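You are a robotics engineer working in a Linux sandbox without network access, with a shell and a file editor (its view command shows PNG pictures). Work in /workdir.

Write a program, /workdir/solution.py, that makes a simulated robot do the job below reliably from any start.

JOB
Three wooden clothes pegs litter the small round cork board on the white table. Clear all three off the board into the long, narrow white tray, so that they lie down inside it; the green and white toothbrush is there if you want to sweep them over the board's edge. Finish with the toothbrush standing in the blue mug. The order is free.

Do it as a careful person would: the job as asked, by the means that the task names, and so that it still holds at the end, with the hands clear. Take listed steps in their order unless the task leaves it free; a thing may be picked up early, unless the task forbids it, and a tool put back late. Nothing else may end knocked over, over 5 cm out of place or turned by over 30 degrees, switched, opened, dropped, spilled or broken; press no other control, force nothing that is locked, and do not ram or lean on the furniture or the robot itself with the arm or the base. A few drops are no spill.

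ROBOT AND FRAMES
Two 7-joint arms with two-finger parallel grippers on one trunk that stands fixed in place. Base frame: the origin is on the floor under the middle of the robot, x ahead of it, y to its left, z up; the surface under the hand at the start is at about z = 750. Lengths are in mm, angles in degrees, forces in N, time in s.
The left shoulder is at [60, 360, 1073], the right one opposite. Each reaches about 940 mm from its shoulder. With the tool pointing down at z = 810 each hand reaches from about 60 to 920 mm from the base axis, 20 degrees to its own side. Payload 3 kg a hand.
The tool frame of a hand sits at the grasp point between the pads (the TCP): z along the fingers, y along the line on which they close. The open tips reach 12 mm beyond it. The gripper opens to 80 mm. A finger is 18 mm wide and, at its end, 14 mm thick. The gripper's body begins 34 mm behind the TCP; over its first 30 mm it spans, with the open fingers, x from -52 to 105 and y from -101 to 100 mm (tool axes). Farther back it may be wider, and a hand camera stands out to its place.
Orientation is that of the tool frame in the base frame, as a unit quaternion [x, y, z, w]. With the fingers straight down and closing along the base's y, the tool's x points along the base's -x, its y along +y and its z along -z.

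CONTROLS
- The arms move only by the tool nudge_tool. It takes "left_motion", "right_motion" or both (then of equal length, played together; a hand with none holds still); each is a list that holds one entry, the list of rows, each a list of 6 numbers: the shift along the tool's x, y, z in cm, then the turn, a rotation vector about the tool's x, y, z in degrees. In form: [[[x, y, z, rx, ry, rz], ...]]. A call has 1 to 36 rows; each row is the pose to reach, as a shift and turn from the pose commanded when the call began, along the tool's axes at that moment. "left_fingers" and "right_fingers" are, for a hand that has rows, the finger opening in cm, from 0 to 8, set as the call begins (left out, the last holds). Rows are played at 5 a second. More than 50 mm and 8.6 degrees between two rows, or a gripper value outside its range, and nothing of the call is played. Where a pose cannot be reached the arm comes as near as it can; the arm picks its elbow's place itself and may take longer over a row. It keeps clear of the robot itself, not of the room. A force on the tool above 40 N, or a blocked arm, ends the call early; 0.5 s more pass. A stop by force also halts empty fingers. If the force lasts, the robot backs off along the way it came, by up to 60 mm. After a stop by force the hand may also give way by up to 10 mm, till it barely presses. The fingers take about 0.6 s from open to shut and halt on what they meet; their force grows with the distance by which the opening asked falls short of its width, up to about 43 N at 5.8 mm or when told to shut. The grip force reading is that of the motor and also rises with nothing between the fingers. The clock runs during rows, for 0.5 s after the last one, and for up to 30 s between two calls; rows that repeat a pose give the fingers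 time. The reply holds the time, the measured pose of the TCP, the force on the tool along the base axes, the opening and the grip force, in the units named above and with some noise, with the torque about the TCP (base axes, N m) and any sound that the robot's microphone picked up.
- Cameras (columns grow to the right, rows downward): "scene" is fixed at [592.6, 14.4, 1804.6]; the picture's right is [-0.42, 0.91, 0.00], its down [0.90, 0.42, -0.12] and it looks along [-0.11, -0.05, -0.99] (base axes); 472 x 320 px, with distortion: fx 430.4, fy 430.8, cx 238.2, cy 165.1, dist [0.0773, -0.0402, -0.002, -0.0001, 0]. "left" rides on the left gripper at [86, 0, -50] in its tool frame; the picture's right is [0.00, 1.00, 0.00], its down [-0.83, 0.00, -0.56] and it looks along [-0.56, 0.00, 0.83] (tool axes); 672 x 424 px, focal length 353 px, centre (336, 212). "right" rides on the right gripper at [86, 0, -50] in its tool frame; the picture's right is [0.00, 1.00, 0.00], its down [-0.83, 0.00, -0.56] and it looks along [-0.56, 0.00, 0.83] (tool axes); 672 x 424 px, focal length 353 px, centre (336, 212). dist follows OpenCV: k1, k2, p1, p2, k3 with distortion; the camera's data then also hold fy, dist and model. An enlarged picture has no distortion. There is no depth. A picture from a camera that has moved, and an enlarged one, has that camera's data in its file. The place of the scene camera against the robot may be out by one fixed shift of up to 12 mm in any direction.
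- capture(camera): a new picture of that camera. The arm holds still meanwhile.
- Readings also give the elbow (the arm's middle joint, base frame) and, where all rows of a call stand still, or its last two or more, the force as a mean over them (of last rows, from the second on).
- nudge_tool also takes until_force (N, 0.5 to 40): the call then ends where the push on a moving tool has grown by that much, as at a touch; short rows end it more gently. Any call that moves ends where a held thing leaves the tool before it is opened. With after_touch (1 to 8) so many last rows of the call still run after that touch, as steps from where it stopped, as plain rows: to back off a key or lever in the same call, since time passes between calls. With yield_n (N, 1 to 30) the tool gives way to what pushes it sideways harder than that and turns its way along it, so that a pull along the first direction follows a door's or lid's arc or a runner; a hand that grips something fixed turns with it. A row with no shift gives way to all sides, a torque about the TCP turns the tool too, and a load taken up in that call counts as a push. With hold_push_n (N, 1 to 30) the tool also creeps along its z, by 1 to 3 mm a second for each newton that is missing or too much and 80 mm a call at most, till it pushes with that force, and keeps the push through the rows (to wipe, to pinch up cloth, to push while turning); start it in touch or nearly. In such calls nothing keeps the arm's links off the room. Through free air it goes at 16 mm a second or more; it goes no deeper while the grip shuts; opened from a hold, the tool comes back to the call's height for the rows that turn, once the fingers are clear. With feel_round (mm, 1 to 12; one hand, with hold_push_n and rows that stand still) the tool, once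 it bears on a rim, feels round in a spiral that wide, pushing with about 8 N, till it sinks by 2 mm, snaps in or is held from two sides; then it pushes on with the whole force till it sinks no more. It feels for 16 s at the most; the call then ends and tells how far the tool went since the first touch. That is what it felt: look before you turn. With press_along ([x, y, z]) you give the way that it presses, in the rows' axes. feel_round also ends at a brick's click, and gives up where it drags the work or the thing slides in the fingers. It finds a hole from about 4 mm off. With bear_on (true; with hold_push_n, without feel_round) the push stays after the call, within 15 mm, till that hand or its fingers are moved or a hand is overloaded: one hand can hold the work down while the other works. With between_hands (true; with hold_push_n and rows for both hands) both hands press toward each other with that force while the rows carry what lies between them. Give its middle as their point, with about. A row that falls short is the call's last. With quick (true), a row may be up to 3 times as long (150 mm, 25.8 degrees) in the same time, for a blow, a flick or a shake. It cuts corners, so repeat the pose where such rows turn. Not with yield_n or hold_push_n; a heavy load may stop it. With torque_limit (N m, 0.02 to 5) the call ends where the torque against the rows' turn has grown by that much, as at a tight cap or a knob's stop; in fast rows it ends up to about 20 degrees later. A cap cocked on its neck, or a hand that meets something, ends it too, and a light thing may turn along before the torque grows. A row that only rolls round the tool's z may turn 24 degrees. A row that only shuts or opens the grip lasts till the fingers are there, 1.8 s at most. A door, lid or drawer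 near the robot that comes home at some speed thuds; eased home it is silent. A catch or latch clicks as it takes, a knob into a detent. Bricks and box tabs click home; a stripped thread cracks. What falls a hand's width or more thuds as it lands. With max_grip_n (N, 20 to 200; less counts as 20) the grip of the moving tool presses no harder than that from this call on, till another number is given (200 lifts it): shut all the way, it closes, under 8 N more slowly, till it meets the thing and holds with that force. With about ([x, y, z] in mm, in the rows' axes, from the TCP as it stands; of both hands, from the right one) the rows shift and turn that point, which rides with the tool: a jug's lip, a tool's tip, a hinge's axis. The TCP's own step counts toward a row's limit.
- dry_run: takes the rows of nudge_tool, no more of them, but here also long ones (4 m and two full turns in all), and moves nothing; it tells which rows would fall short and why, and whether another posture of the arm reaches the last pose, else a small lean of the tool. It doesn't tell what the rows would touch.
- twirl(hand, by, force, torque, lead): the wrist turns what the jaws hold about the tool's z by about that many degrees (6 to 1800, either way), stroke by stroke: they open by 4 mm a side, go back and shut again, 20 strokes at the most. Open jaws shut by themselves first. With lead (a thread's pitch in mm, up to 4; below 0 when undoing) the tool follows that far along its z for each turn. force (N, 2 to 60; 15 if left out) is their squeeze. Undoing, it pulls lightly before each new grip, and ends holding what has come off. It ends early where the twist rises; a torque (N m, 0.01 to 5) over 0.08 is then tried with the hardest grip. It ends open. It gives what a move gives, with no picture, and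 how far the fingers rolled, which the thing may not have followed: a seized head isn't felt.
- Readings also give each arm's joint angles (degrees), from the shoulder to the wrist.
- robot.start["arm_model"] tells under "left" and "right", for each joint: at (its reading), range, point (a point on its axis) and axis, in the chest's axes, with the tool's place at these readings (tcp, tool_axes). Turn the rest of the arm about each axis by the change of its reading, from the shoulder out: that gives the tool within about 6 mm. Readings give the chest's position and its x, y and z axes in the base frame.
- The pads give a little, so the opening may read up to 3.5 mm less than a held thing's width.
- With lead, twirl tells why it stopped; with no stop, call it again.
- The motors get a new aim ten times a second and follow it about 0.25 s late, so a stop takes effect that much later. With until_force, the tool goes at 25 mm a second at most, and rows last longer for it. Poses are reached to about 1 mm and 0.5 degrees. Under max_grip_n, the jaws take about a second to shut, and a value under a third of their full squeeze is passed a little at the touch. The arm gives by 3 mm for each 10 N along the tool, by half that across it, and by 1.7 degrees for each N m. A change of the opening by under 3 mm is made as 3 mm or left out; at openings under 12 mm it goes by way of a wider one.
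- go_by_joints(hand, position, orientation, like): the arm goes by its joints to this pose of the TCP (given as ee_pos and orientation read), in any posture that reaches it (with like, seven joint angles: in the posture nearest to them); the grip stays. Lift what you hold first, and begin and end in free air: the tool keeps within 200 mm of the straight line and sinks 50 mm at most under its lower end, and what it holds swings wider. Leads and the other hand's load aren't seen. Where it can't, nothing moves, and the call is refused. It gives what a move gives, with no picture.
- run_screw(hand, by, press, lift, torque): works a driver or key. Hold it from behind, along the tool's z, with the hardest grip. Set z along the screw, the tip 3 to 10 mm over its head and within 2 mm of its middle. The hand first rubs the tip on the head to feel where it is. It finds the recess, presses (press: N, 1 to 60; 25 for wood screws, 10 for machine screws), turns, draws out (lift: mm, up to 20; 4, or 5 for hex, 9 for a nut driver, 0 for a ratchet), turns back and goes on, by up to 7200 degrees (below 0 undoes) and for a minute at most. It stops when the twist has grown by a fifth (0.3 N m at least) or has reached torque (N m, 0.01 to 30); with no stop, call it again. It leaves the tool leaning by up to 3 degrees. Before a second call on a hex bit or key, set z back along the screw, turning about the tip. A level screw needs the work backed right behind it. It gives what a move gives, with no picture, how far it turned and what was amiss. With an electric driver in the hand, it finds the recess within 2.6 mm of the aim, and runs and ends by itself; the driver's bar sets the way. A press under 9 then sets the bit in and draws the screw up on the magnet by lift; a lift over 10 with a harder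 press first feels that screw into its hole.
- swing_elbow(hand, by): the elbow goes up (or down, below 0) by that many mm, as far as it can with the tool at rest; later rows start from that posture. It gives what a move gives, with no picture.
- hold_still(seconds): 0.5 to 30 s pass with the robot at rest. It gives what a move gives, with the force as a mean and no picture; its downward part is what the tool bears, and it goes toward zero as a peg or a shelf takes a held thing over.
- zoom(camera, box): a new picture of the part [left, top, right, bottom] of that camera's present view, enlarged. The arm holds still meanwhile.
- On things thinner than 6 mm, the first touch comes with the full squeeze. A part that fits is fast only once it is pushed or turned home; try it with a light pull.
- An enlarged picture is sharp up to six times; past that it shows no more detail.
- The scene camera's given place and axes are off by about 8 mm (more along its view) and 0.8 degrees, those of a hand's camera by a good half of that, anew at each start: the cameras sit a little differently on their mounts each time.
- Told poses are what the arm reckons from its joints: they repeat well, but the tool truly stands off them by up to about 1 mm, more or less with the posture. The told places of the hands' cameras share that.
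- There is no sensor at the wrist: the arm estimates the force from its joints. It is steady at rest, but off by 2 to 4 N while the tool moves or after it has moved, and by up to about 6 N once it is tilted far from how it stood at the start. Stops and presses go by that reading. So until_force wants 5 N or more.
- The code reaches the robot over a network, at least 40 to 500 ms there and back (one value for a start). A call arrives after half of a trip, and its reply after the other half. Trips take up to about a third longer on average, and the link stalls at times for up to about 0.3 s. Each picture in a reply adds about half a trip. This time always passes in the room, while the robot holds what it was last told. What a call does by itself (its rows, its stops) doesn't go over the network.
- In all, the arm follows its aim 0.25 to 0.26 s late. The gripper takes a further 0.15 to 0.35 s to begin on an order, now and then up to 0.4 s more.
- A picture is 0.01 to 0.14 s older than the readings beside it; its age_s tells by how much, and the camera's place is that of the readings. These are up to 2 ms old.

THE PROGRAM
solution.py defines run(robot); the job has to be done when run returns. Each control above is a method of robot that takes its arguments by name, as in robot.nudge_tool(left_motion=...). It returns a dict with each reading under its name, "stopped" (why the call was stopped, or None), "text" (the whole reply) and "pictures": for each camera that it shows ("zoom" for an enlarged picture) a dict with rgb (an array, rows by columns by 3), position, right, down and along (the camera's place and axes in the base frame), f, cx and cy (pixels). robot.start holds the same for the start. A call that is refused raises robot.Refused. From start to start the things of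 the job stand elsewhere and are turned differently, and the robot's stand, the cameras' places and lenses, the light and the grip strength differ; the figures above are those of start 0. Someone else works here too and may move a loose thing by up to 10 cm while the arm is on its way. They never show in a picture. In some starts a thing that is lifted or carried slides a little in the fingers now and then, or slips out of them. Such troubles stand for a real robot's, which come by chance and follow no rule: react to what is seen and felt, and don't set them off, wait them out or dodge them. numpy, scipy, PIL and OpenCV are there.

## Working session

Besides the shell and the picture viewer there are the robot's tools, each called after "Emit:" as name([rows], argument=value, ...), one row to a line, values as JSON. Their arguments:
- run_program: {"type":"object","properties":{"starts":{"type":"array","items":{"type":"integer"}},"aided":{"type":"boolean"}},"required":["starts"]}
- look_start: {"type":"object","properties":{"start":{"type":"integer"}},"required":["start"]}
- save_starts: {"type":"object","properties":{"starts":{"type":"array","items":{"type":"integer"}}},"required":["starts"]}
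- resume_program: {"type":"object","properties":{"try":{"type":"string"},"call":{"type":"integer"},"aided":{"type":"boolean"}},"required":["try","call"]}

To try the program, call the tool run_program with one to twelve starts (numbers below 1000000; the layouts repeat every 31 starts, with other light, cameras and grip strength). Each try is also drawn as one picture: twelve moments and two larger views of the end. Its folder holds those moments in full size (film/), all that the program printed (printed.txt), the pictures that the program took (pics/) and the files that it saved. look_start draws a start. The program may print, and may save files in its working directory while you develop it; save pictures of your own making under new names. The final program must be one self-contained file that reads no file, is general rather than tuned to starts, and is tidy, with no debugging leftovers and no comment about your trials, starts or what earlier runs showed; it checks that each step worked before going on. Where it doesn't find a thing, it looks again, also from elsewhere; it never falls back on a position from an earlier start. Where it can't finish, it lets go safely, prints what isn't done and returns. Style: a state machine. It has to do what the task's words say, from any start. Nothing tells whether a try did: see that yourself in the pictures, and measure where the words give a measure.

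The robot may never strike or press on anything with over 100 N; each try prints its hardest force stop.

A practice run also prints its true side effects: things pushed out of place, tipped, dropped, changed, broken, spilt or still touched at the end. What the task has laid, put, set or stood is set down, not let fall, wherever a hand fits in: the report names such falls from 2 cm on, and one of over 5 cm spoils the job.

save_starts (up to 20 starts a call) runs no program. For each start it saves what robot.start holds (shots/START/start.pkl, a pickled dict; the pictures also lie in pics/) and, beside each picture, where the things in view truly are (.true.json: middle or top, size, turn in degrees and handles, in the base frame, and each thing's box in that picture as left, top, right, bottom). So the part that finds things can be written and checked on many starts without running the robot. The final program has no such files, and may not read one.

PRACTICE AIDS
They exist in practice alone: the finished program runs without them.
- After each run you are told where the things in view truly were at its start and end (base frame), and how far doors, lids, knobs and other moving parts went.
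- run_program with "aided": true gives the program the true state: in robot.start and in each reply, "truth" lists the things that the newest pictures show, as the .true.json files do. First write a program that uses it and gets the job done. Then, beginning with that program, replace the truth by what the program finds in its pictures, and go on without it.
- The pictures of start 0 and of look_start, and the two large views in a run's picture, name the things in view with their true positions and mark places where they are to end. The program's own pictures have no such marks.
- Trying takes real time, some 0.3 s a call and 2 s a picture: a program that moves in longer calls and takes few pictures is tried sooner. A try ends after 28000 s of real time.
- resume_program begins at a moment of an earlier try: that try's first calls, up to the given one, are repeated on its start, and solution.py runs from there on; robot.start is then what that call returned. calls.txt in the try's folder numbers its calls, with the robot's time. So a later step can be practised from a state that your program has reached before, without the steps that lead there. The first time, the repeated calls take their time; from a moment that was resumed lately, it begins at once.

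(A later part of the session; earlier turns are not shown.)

View /workdir/view/m.png

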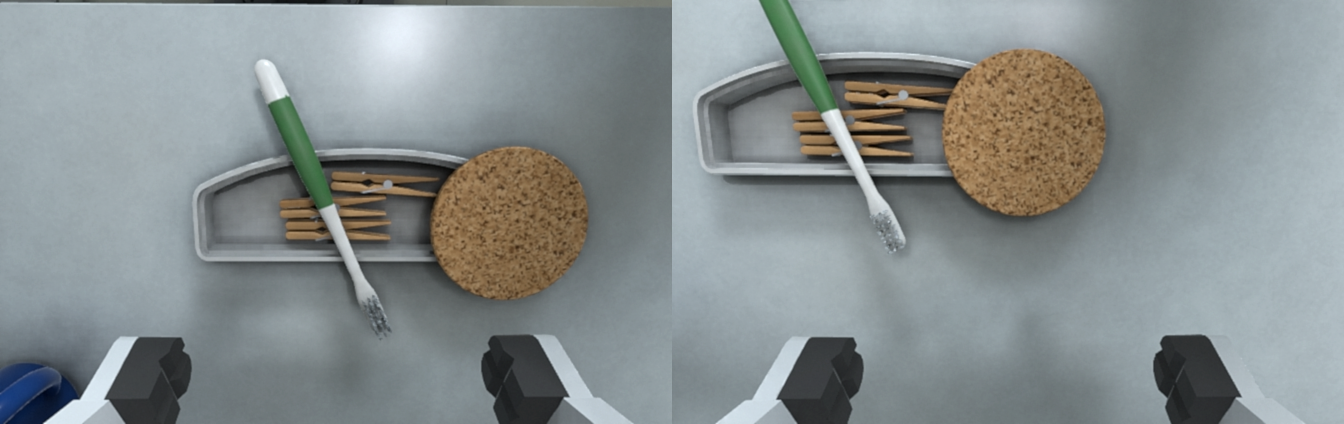

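```bash
cd /workdir && wc -l src/*.py && cat src/a_core.py
```

```text
  444 src/a_core.py
  134 src/b_camera.py
  499 src/c_vision.py
  256 src/d_plan.py
  404 src/e_job.py
 1737 total
"""Clear the clothes pegs off the cork board into the tray and stand the toothbrush in the mug.

Lengths are in mm and angles in degrees, in the base frame. A pose is [x, y, z, yaw, pitch, roll]
of a tool: with all angles zero the fingers point down and the hand's camera is on the robot's
side; a positive pitch raises the camera's side.
"""
from collections import Counter, namedtuple
from copy import copy
from enum import Enum, auto
from itertools import product

import cv2
import numpy as np
from scipy import ndimage
from scipy.optimize import minimize
from scipy.spatial.transform import Rotation

# Sizes of the things, and the heights at which they rest.
TABLE = 750.0
TRAY_FLOOR, TRAY_RIM, TRAY_HALF_LENGTH, TRAY_HALF_WIDTH = 753.0, 773.0, 111.0, 35.0
BOARD_TOP, BOARD_RADIUS = 779.0, 50.0
PEG_COUNT, PEG_SIZE = 3, np.array([72.0, 12.4, 10.0])
MUG_FLOOR, MUG_RIM, MUG_RADIUS, MUG_HANDLE_REACH = 758.0, 845.0, 39.0, 77.0
BRUSH_HALF_LENGTH, BRUSH_AXIS = 95.0, 754.5

# The hand, in its tool frame.
DOWN = np.diag([-1.0, 1.0, -1.0])
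CAMERA_AT = np.array([86.4, 0.0, -50.0])
CAMERA_AXES = np.array([[0, 1, 0], [-0.8268, 0, -0.5625], [-0.5625, 0, 0.8268]]).T
CAMERA_DOWN_PITCH = 34.0
WIDE_OPEN = 80.0
UP = np.array([0.0, 0.0, 1.0, 0.0, 0.0, 0.0])

ROOM_TO_TRAVEL, ROOM_TO_WORK = 15.0, 3.0
TOUCH_FORCE = 7.0


# ---------------------------------------------------------------- geometry

def wrap(angle, middle=0.0):
    """The same angle within half a turn of middle."""
    return (angle - middle + 180.0) % 360.0 - 180.0 + middle


def heading(yaw):
    """Level unit vector(s) at that yaw."""
    a = np.radians(yaw)
    return np.stack([np.cos(a), np.sin(a), np.zeros_like(a)], -1)


def bearing(vector):
    return np.degrees(np.arctan2(vector[..., 1], vector[..., 0]))


def turned(yaw, pitch=0.0, roll=0.0):
    """Rotation matrix (or matrices) from yaw, pitch and roll."""
    angles = np.stack(np.broadcast_arrays(yaw, pitch, roll), -1)
    return Rotation.from_euler('ZYX', angles, degrees=True).as_matrix()


def tool_axes(pose):
    return turned(pose[..., 3], pose[..., 4], pose[..., 5]) @ DOWN


def pose_of(position, axes):
    return np.r_[position, Rotation.from_matrix(axes @ DOWN).as_euler('ZYX', degrees=True)]


def placed(points, pose):
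    """Points of the tool frame in the base frame, for one pose or many."""
    return points @ np.swapaxes(tool_axes(pose), -1, -2) + pose[..., None, :3]


def grid(*values):
    """All combinations of these values, one in each row."""
    return np.stack(np.meshgrid(*values, indexing='ij'), -1).reshape(-1, len(values)).astype(float)


def balls(radius, xs, ys, zs):
    return grid(xs, ys, zs, [radius])


def steps(way, step=40.0, turn=7.0):
    """Closely spaced poses along a list of poses, with a short rest at each corner."""
    poses = []
    for a, b in zip(way[:-1], way[1:]):
        count = max(np.linalg.norm((b - a)[:3]) / step, np.abs((b - a)[3:]).sum() / turn, 1.0)
        poses.extend(np.linspace(a, b, int(np.ceil(count)) + 1))
    return np.array(poses[1:])


HAND_BALLS = np.concatenate([
    balls(8, [-14, 14], np.linspace(-94, 94, 13), [-42, -70, -102]),
    balls(9, [-43], [-10, 10], [-52, -75]),
    balls(11, [81, 97], [-9, 9], [-52, -72]),
    balls(14, [38, 60], [0], [-84]),
    balls(46, [0], [0], [-140, -180, -225]),
    balls(32, [-45, 45], [-45, 45], [-125])])


def finger_points(opening):
    """Points on the tips and edges of both fingers."""
    tip = grid(np.linspace(-8.8, 8.8, 6), np.linspace(0, 14, 5), [12])
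    flanks = [(x, y, z) for x in (-8.8, 0, 8.8)
              for z, thickness in ((5, 14), (-2, 14), (-8, 14), (-16, 20), (-25, 26))
              for y in (0, thickness)]
    finger = np.r_[tip, flanks] + [0, opening / 2, 0]
    return np.r_[finger, finger * [1, -1, 1]]


class Bar:
    """A long thing: its middle, the yaw of its x axis and how far that axis rises."""

    def __init__(self, centre, yaw, rise=0.0):
        self.centre, self.yaw, self.rise = np.array(centre, float), float(yaw), float(rise)
        self.axes = turned(self.yaw, -self.rise)

    def points(self, own):
        """Points of its own frame in the base frame."""
        return np.asarray(own, float) @ self.axes.T + self.centre

    def own(self, points):
        return (points - self.centre) @ self.axes

    def shift_to(self, other, pose):
        """How a pose has to change to keep its place on this thing if the thing is really at other."""
        return np.r_[other.points(self.own(pose[:3])) - pose[:3], other.yaw - self.yaw, 0, 0]


class Tray(Bar):
    """The tray. In its frame the straight wall is on the +y side and the bowed one on the -y side."""

    def __init__(self, x, y, yaw):
        super().__init__([x, y, 0.0], yaw)

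    @staticmethod
    def bow(x):
        return 0.00195 * x ** 2 - TRAY_HALF_WIDTH

    def depth(self, points):
        """How far points lie inside the line of the rim."""
        x, y, _ = np.moveaxis(self.own(points), -1, 0)
        return np.minimum.reduce([TRAY_HALF_LENGTH - np.abs(x), TRAY_HALF_WIDTH - y, y - self.bow(x)])

    def height(self, points):
        depth = self.depth(points)
        return np.where(depth < -2, TABLE, np.interp(depth, [1.5, 5.0], [TRAY_RIM, TRAY_FLOOR]))


Mug = namedtuple('Mug', 'centre handle_yaw')
# An upright box with rounded corners; a low one is something that the fingers work in and around.
Solid = namedtuple('Solid', 'x y yaw half_x half_y radius bottom top low', defaults=(False,))
TRUNK = Solid(0, 0, 0, 110, 360, 20, 0, 1100)


def distance_to(solids, spheres):
    """The gap between each sphere (x, y, z, radius) and the nearest solid."""
    nearest = np.full(spheres.shape[:-1], np.inf)
    for s in solids:
        cos, sin, _ = heading(s.yaw)
        dx, dy = spheres[..., 0] - s.x, spheres[..., 1] - s.y
        a, b = np.abs(dx * cos + dy * sin) - s.half_x, np.abs(dy * cos - dx * sin) - s.half_y
        side = np.hypot(np.maximum(a, 0), np.maximum(b, 0)) + np.minimum(np.maximum(a, b), 0) - s.radius
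        over = np.maximum(s.bottom - spheres[..., 2], spheres[..., 2] - s.top)
        gap = np.hypot(np.maximum(side, 0), np.maximum(over, 0)) + np.minimum(np.maximum(side, over), 0)
        nearest = np.minimum(nearest, gap)
    return nearest - spheres[..., 3]


# ---------------------------------------------------------------- the arms

class Arm:
    """One arm: its kinematics, its latest readings, its moves and its camera."""

    def __init__(self, robot, side):
        self.robot, self.side = robot, side
        model = robot.start['arm_model'][side]
        chest, chest_axes = np.array(robot.start['chest position']), np.array(robot.start['chest axes'])
        self.zero, self.limits = np.radians(model['at']), np.radians(model['range'])
        self.axes = np.array(model['axis']) @ chest_axes
        self.axes /= np.linalg.norm(self.axes, axis=1, keepdims=True)
        self.pivots = np.array(model['point']) @ chest_axes + chest
        self.tcp = np.array(model['tcp']) @ chest_axes + chest
        self.tool = Rotation.from_matrix((np.array(model['tool_axes']) @ chest_axes).T).as_matrix()
        self.shoulder = self.pivots[0]
        self.free_roll = np.sign(self.axes[6, 2]) * np.mean(model['range'][6])
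        self.rest = np.array([480.0, np.sign(self.shoulder[1]) * 340.0, 1180.0, 0.0, 0.0, 0.0])
        self.pose, self.gripping = np.zeros(6), False
        self.read(robot.start)
        self.first_pose = self.pose
        self.camera = Camera(robot.start['pictures'][side], self.width)

    def read(self, reply):
        axes = Rotation.from_quat(reply[self.side + '_orientation']).as_matrix()
        pose = pose_of(reply[self.side + '_ee_pos'], axes)
        pose[3] = wrap(pose[3], self.pose[3])
        self.pose = pose
        self.joints = np.radians(reply[self.side + '_joint angles'])
        self.width = reply[self.side + '_width']

    def easy_yaw(self, position):
        """The yaw that leaves the wrist the most roll either way at that place."""
        return bearing(position[..., :3] - self.shoulder) + self.free_roll

    def unwound(self, pose):
        """The same pose with its yaw counted so that the wrist can roll there."""
        return np.r_[pose[:3], wrap(pose[3], self.easy_yaw(pose)), pose[4:]]

    def chain(self, joints):
        """The tool's position and axes, and each joint's axis and pivot."""
        turns = Rotation.from_rotvec(self.axes * (joints - self.zero)[:, None]).as_matrix()
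        turn, shift, axes, pivots = np.eye(3), np.zeros(3), [], []
        for axis, pivot, own_turn in zip(self.axes, self.pivots, turns):
            axes.append(turn @ axis)
            pivots.append(turn @ pivot + shift)
            turn = turn @ own_turn
            shift = pivots[-1] - turn @ pivot
        return turn @ self.tcp + shift, turn @ self.tool, np.array(axes), np.array(pivots)

    def solve(self, joints, poses):
        """Yield the joint angles at each pose, with whether the pose is reached in comfort."""
        low, high = self.limits[:, 0] + np.radians(7), self.limits[:, 1] - np.radians(7)
        low[3], low[5] = np.radians(25), np.radians(10)  # the elbow and the wrist stay bent
        low, high = np.minimum(low, joints - 0.02), np.maximum(high, joints + 0.02)
        for pose, wanted in zip(poses, tool_axes(poses)):
            for _ in range(2):
                tcp, tool, axes, pivots = self.chain(joints)
                jacobian = np.r_[np.cross(axes, tcp - pivots).T / 300, axes.T]
                error = np.r_[(pose[:3] - tcp) / 300, Rotation.from_matrix(wanted @ tool.T).as_rotvec()]
                change = jacobian.T @ np.linalg.solve(jacobian @ jacobian.T + 1e-4 * np.eye(6), error)
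                joints = joints + change
            yield joints, np.abs(change).max() < 0.05 and (joints > low).all() and (joints < high).all()

    def follow(self, joints, poses):
        """The joint angles along these poses, or None if one of them is not reached in comfort."""
        track = []
        for joints, reached in self.solve(joints, poses):
            if not reached:
                return None
            track.append(joints)
        return track

    def reaches(self, pose):
        return list(self.solve(self.zero, steps([self.first_pose, pose], 50.0, 10.0)))[-1][1]

    def link_balls(self, joints):
        """Spheres that enclose the arm from the shoulder to the wrist."""
        _, _, axes, pivots = self.chain(joints)
        elbow, wrist = pivots[3], pivots[4]
        middles = np.r_[np.linspace(pivots[0], pivots[2], 4), np.linspace(elbow, wrist, 7),
                        elbow + np.outer([-65, 65], axes[3]), wrist + np.outer([-45, 45], axes[5])]
        return np.c_[middles, np.repeat([70.0, 65.0, 45.0], [11, 2, 2])]

    def solids(self):
        """The arm as it stands, as obstacles for the other one."""
        hand = np.r_[balls(65, [0], [-70, 0, 70], [-45]), balls(70, [0], [0], [-140, -220]),
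                     balls(50, [88], [0], [-60])]
        hand[:, :3] = placed(hand[:, :3], self.pose)
        return [Solid(x, y, 0, 0, 0, r, z - r, z + r)
                for x, y, z, r in np.r_[hand, self.link_balls(self.joints)]]

    def move(self, *way, opening=None, step=40.0, **options):
        """Move through these poses; returns why the move was stopped early, or None."""
        if opening is not None:
            options[self.side + '_fingers'], self.gripping = float(opening) / 10, opening == 0
        poses = steps([self.pose, *way], step)
        while len(poses):
            axes = tool_axes(self.pose)
            turns = Rotation.from_matrix(axes.T @ tool_axes(poses[:36])).as_rotvec(degrees=True)
            count = int(np.argmax(np.r_[np.linalg.norm(turns, axis=1) > 160, True]))
            rows = np.c_[(poses[:count, :3] - self.pose[:3]) @ axes / 10, turns[:count]]
            reply = self.robot.nudge_tool(**{self.side + '_motion': [rows.tolist()]}, **options)
            self.read(reply)
            if reply['stopped']:
                return reply['stopped']
            poses = poses[count:]
        return None

    def feel(self, *way, step=5.0):
        """Move slowly through these poses until something is touched."""
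        self.move(*way, step=step, until_force=TOUCH_FORCE)

    def lower(self, goal, beyond):
        """Sink to goal and that far beyond it, the last part very slowly, until something is touched."""
        self.feel(goal + UP * 6)
        if self.near(goal + UP * 6, 2.5):
            self.feel(goal - UP * beyond, step=1.0)

    def grip(self, opening):
        """Set the fingers and wait for them."""
        self.move(self.pose, self.pose, opening=opening)

    def near(self, pose, slack=4.0):
        miss = pose - self.pose
        return np.linalg.norm(miss[:3]) < slack and np.abs(miss[3:]).max() < slack

    def look(self):
        self.read(self.robot.hold_still(seconds=0.5))
        return View(self.robot.capture(camera=self.side)['pictures'][self.side], self.camera, self.width)


# A move to goal with the fingers that far open and the spheres of load in hand. A leg of work
# goes straight and lets the fingers near the low things; any other may take a way round.
Leg = namedtuple('Leg', 'goal opening work load', defaults=(False, None))


class Room:
    """What is known of the things around the robot, and the ways that keep clear of them."""

    def __init__(self, arms):
        self.arms = arms
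        self.tray = self.board = self.mug = self.brush = self.table_front = None
        self.pegs, self.bystanders, self.sprayers = [], [], []

    def level_under(self, point):
        """The height of the board, the tray's floor or the table under a point."""
        if np.linalg.norm((point - self.board)[:2]) < BOARD_RADIUS:
            return self.board[2]
        return TRAY_FLOOR if self.tray.depth(point) > 0 else TABLE

    def solids(self, arm=None, brush=True):
        """Everything that this arm must keep clear of."""
        solids = [Solid(600, 0, 0, 2000, 2000, 0, 0, TABLE, True), TRUNK, *self.bystanders]
        for other in self.arms:
            if arm is not None and other is not arm:
                solids += other.solids()
        if self.tray is not None:
            solids.append(Solid(*self.tray.centre[:2], self.tray.yaw, 105, 29, 8, 0, TRAY_RIM, True))
        if self.board is not None:
            solids.append(Solid(*self.board[:2], 0, 0, 0, BOARD_RADIUS, 0, self.board[2], True))
        for peg in self.pegs:
            top = peg.centre[2] + 6 + 36 * abs(peg.axes[2, 0])
            solids.append(Solid(*peg.centre[:2], peg.yaw, 36, 6, 0, 0, top, True))
        if brush and self.brush is not None:
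            for x, y, z in self.brush.points(grid(np.linspace(-85, 85, 8), [0], [3])):
                solids.append(Solid(x, y, 0, 0, 0, 12, 0, z + 9, True))
        if self.mug is not None:
            centre, yaw = self.mug
            solids.append(Solid(*centre[:2], 0, 0, 0, MUG_RADIUS, 0, MUG_RIM))
            solids.append(Solid(*(centre + 50 * heading(yaw))[:2], yaw, 17, 3, 11, 0, MUG_RIM - 10))
        return solids

    def in_sight(self, target, pose):
        """Whether nothing tall stands between target and the camera of a hand at this pose."""
        ray = np.linspace(placed(CAMERA_AT[None], pose)[0], target, 30)[:-1]
        return distance_to([s for s in self.solids() if not s.low], np.c_[ray, np.zeros(len(ray))]).min() > 0

    def clearance(self, arm, poses, leg):
        """The least gap between the hand (with its load) and anything else, at each pose."""
        solids = self.solids(arm)
        slim = finger_points(leg.opening)[::3]
        slim = np.c_[slim, np.zeros(len(slim))]
        if leg.load is not None:
            slim = np.r_[slim, leg.load]
        gaps = []
        for spheres, obstacles in ((HAND_BALLS, solids),
                                   (slim, [s for s in solids if not (leg.work and s.low)])):
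            points = placed(spheres[:, :3], poses)
            radii = np.broadcast_to(spheres[:, 3:], (*points.shape[:-1], 1))
            gaps.append(distance_to(obstacles, np.concatenate([points, radii], -1)).min(-1))
        return np.minimum(*gaps)

    @staticmethod
    def ways(start, leg):
        """Ways from start to the leg's goal, the shortest first."""
        goal = leg.goal
        yield [goal]
        if leg.work:
            return
        least = max(start[2], goal[2])
        for height in [least] + [z for z in (900, 960, 1020, 1080, 1150, 1230) if z > least + 20]:
            out, back = start + UP * (height - start[2]), goal + UP * (height - goal[2])
            yield [out, back, goal]
            yield [back, goal]
            yield [np.r_[out[:4], 0, 0], back, goal]
            yield [out, np.r_[back[:3], out[3:]], back, goal]
            yield [out, np.r_[out[:3], back[3:]], back, goal]
            for x, y in ((480, (out[1] + back[1]) / 2), (420, 0)):
                nearer = np.r_[x, y, height]
                yield [(start + out) / 2, np.r_[nearer, out[3:]], np.r_[nearer, back[3:]], back, goal]
                yield [out, np.r_[nearer, (out[3] + back[3]) / 2, 5, 0], back, goal]

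    def route(self, arm, leg, start=None, joints=None):
        """A clear way for this leg and the joint angles at its end, or None."""
        if start is None:
            start, joints = arm.pose, arm.joints
        at_start, at_goal = self.clearance(arm, np.array([start, leg.goal]), leg)
        if at_goal < ROOM_TO_WORK:
            return None
        wanted = min(ROOM_TO_WORK if leg.work else ROOM_TO_TRAVEL, at_start - 1, at_goal - 1)
        best, best_gap = None, min(ROOM_TO_WORK, at_start - 1) - 1e-6
        for way in self.ways(start, leg):
            poses = steps([start, *way], 25.0)
            gap = self.clearance(arm, poses, leg).min()
            track = arm.follow(joints, poses) if gap > best_gap else None
            if track is None:
                continue
            links = np.array([arm.link_balls(q)[4:] for q in track])
            gap = min(gap, distance_to(self.solids(arm), links).min())
            if gap > best_gap:
                best, best_gap = (way, track[-1]), gap
            if gap >= wanted:
                break
        return best

    def feasible(self, arm, legs):
        """Whether the arm can make these legs one after the other."""
        if any(self.clearance(arm, leg.goal, leg) < ROOM_TO_WORK or not arm.reaches(leg.goal) for leg in legs[::-1]):
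            return False
        pose, joints = arm.pose, arm.joints
        for leg in legs:
            found = self.route(arm, leg, pose, joints)
            if found is None:
                return False
            pose, joints = leg.goal, found[1]
        return True


class Relief:
    """A map of heights about a place, a little widened: how low fingers and pegs can go."""
    REACH = 320

    def __init__(self, room, middle, without=None):
        self.corner = np.round(middle[:2]) - self.REACH
        x, y = np.mgrid[:2 * self.REACH, :2 * self.REACH] + self.corner[:, None, None]
        points = np.stack([x, y, np.zeros_like(x)], -1)
        fixed = np.full(x.shape, TABLE)
        if room.tray is not None:
            fixed = room.tray.height(points)
            fixed[np.hypot(x - room.board[0], y - room.board[1]) < BOARD_RADIUS] = room.board[2]
        self.fixed = ndimage.grey_dilation(fixed, footprint=np.hypot(*np.mgrid[-2:3, -2:3]) <= 2)
        self.all = self.fixed.copy()
        for peg in room.pegs:
            if peg is not without:
                top = peg.points(grid(np.arange(-37, 37.1, 0.5), np.arange(-7, 7.1, 0.5), [5]))
                np.maximum.at(self.all, self.cells(top), top[:, 2])

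    def cells(self, points):
        cells = np.clip(np.rint(points[..., :2] - self.corner).astype(int), 0, 2 * self.REACH - 1)
        return cells[..., 0], cells[..., 1]

    def lift(self, points, pegs=True):
        """How far each set of points must rise to be clear (below zero: how far it could sink)."""
        return ((self.all if pegs else self.fixed)[self.cells(points)] - points[..., 2]).max(-1)
```

```bash
cd /workdir && cat src/b_camera.py && cat /tmp/p.py && cat dev/build.sh
```

```text
# ---------------------------------------------------------------- the hand cameras

# The outline of a finger pad as its camera sees it: x, y from the pad's face, and z.
PAD_OUTLINE = np.array([
    (8.9, -0.1, 10.3), (9.2, 9.3, 10.2), (9.5, 9.2, -5.1), (9.1, 7.8, -5.6), (-7.1, 7.6, -5.7),
    (-7.7, -0.3, -5.2), (-8.5, 0.0, 1.6), (-4.9, 0.1, 1.9), (-8.5, 0.0, 6.2), (-8.9, 0.2, 8.6),
    (-6.7, -0.1, 11.4), (-2.5, -0.1, 12.8), (2.3, 0.3, 11.0), (3.0, 0.0, 12.6), (6.3, -0.2, 12.2)])
FINGER_HULL = np.r_[grid([-10, 10], [-1, 15], [13, -8]), grid([-11, 11], [0, 48], [-50])]


def sample(image, pixels, outside=np.nan):
    """The image's values at pixels (column, row), interpolated."""
    return ndimage.map_coordinates(image, [pixels[..., 1], pixels[..., 0]], order=1, cval=outside)


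def calibrate(picture, opening):
    """The shift and turn of a hand camera on its mount, from where it sees the open pads."""
    grey = cv2.GaussianBlur(picture['rgb'].astype(np.float32).mean(2), (0, 0), 0.7) + 20
    points, ahead, sides = [], [], []
    for side in (-1, 1):
        corners = (PAD_OUTLINE + [0, opening / 2, 0]) * [1, side, 1]
        for a, b in zip(corners, np.roll(corners, -1, 0)):
            count = int(np.linalg.norm(b - a))
            if count >= 3:
                points.extend(np.linspace(a, b, count + 1)[1:-1])
                ahead.extend(np.linspace(a, b, count + 1)[2:])
                sides.extend([side] * (count - 1))
    points, ahead = ((np.array(p) - CAMERA_AT) @ CAMERA_AXES for p in (points, ahead))

    def pixels(seen):
        return seen[..., :2] / seen[..., 2:] * picture['f'] + [picture['cx'] - 0.5, picture['cy'] - 0.5]

    def outline(error):
        return pixels((points - error[:3]) @ Rotation.from_rotvec(error[3:], degrees=True).as_matrix())

    tangents = pixels(ahead) - pixels(points)
    outward = tangents[:, ::-1] * [1, -1] * (np.array(sides) / np.linalg.norm(tangents, axis=1))[:, None]
    shifts = grid(np.arange(-10, 10.1, 0.6), np.arange(-10, 10.1, 0.6), np.arange(-21, 21.1, 1.5))
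    at, out = pixels(points[::3] - shifts[:, None]), 3 * outward[::3]
    contrast = np.clip(np.log(sample(grey, at + out) / sample(grey, at - out)), -0.4, 0.4)
    error = np.r_[shifts[np.nan_to_num(contrast, nan=0.1).mean(1).argmax()], 0, 0, 0]
    usual = np.array([8, 8, 12, 0.3, 0.3, 0.3])
    for reach in (5, 3, 2, 2):
        at, offsets = outline(error), np.arange(-reach, reach + 0.01, 0.25)
        line, out = at[:, None] + offsets[:, None] * outward[:, None], 0.75 * outward[:, None]
        edge = np.nan_to_num(sample(grey, line + out) - sample(grey, line - out))
        found = (edge.max(1) > 6) & (edge.argmax(1) % (len(offsets) - 1) > 0)
        peak = np.clip(edge - 0.7 * edge.max(1, keepdims=True), 0, None) + 1e-9
        miss = (peak * offsets).sum(1) / peak.sum(1)
        slopes = np.stack([((outline(error + d) - at) * outward).sum(1) for d in 1e-3 * np.eye(6)], 1) * 1e3
        weight = found / np.hypot(1, 3 * miss / reach)
        error = error + np.linalg.lstsq(np.r_[slopes * weight[:, None], np.diag(1 / usual)],
                                        np.r_[miss * weight, -error / usual], rcond=None)[0]
    return error if (found & (np.abs(miss) < 1)).mean() > 0.4 else np.zeros(6)


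class Camera:
    """A hand camera: how it sits on its mount and what colour it sees grey things in."""

    def __init__(self, picture, opening):
        self.error = calibrate(picture, opening)
        rgb = picture['rgb'].reshape(-1, 3) + 1.0
        self.white = np.median(rgb / rgb.mean(1, keepdims=True), 0).astype(np.float32)


def ramp(values, low, high):
    return np.clip((values - low) / (high - low), 0, 1)


class View:
    """A picture of a hand camera, with the camera's corrected place and maps of what it shows.

    The maps are NaN where the fingers hide the view."""

    def __init__(self, picture, camera, opening):
        told = Rotation.from_matrix(np.stack([picture[k] for k in ('right', 'down', 'along')], 1))
        self.position = np.array(picture['position']) + told.apply(camera.error[:3])
        self.axes = (told * Rotation.from_rotvec(camera.error[3:], degrees=True)).as_matrix()
        self.focal, self.middle = picture['f'], np.array([picture['cx'], picture['cy']]) - 0.5
        rgb = cv2.GaussianBlur(picture['rgb'] / camera.white, (0, 0), 0.7)
        hidden = np.zeros(rgb.shape[:2], np.uint8)
        for side in (-1, 1):
            finger = (FINGER_HULL + [0, opening / 2, 0]) * [1, side, 1]
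            self.paint(hidden, self.pixels(told.apply((finger - CAMERA_AT) @ CAMERA_AXES) + picture['position']), 1)
        rgb[hidden > 0] = np.nan
        floor = 0.08 * np.nanmedian(rgb)
        red, green, blue = np.moveaxis(np.log(rgb + floor), 2, 0)
        self.light = np.log(rgb.mean(2) + floor)
        self.wood = np.log(np.maximum(rgb[..., 0] - rgb[..., 2], 0) + 2 * floor)
        self.orange = ramp(red - blue, 0.2, 0.5) * ramp(red - green, 0.1, 0.2) * ramp(green - blue, 0.05, 0.15)
        self.red = ramp(red - green, 0.3, 0.6) * ramp(blue - green, -0.2, -0.1)
        self.green = ramp(green - np.maximum(red, blue), 0.08, 0.32)
        self.blue = ramp(blue - np.maximum(red, green - 0.2), 0.2, 0.6)
        self.white = np.where(self.orange + self.green + self.blue < 0.2, self.light, np.nan)

    def pixels(self, points):
        seen = (points - self.position) @ self.axes
        return seen[..., :2] / np.maximum(seen[..., 2:], 1.0) * self.focal + self.middle

    def at(self, name, points):
        """The values of that map at a two-way array of points; NaN where they are out of view."""
        return cv2.remap(getattr(self, name), self.pixels(points).astype(np.float32), None,
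                         cv2.INTER_LINEAR, borderValue=np.nan)

    def on_level(self, pixels, z):
        """Where the rays through these pixels meet the level z."""
        rays = np.concatenate([(pixels - self.middle) / self.focal, np.ones_like(pixels[..., :1])], -1)
        rays = rays @ self.axes.T
        return self.position + rays * (z - self.position[2]) / np.minimum(rays[..., 2:], -1e-3)

    def without(self, parts):
        """A copy in which what is green is unknown behind these convex parts, and behind wood or cork."""
        view, hidden = copy(self), (self.orange > 0.5).astype(np.uint8)
        for points in parts:
            ahead = points[(points - self.position) @ self.axes[:, 2] > 10]
            if len(ahead) > 2:
                self.paint(hidden, self.pixels(ahead), 1)
        view.green = np.where(hidden, np.float32(np.nan), self.green)
        return view

    @staticmethod
    def paint(canvas, pixels, value):
        """Fill the convex hull of these pixels."""
        corners = np.rint(np.clip(pixels, -1500, 1500) * 16).astype(np.int32)
        cv2.fillConvexPoly(canvas, cv2.convexHull(corners), value, shift=4)


def view_pose(target, distance, yaw, pitch=CAMERA_DOWN_PITCH):
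    """The pose from which the hand camera has target in the middle of what the fingers leave free."""
    pose = np.array([0.0, 0.0, 0.0, yaw, pitch, 0.0])
    pose[:3] = target - tool_axes(pose) @ (CAMERA_AT + CAMERA_AXES @ [0, -0.12 * distance, distance])
    return pose
import re
def sub(f,a,b):
    s=open('/workdir/src/'+f).read(); assert s.count(a)==1,(f,a,s.count(a)); open('/workdir/src/'+f,'w').write(s.replace(a,b))
#!/bin/bash
cd /workdir
case $1 in
inject) cat src/*.py dev/logger.py dev/inject.py > solution.py; echo "$2" >> solution.py;;
log) cat src/*.py dev/logger.py > solution.py;;
final) cat src/*.py > solution.py;;
esac
python -m py_compile solution.py && wc -l solution.py
```

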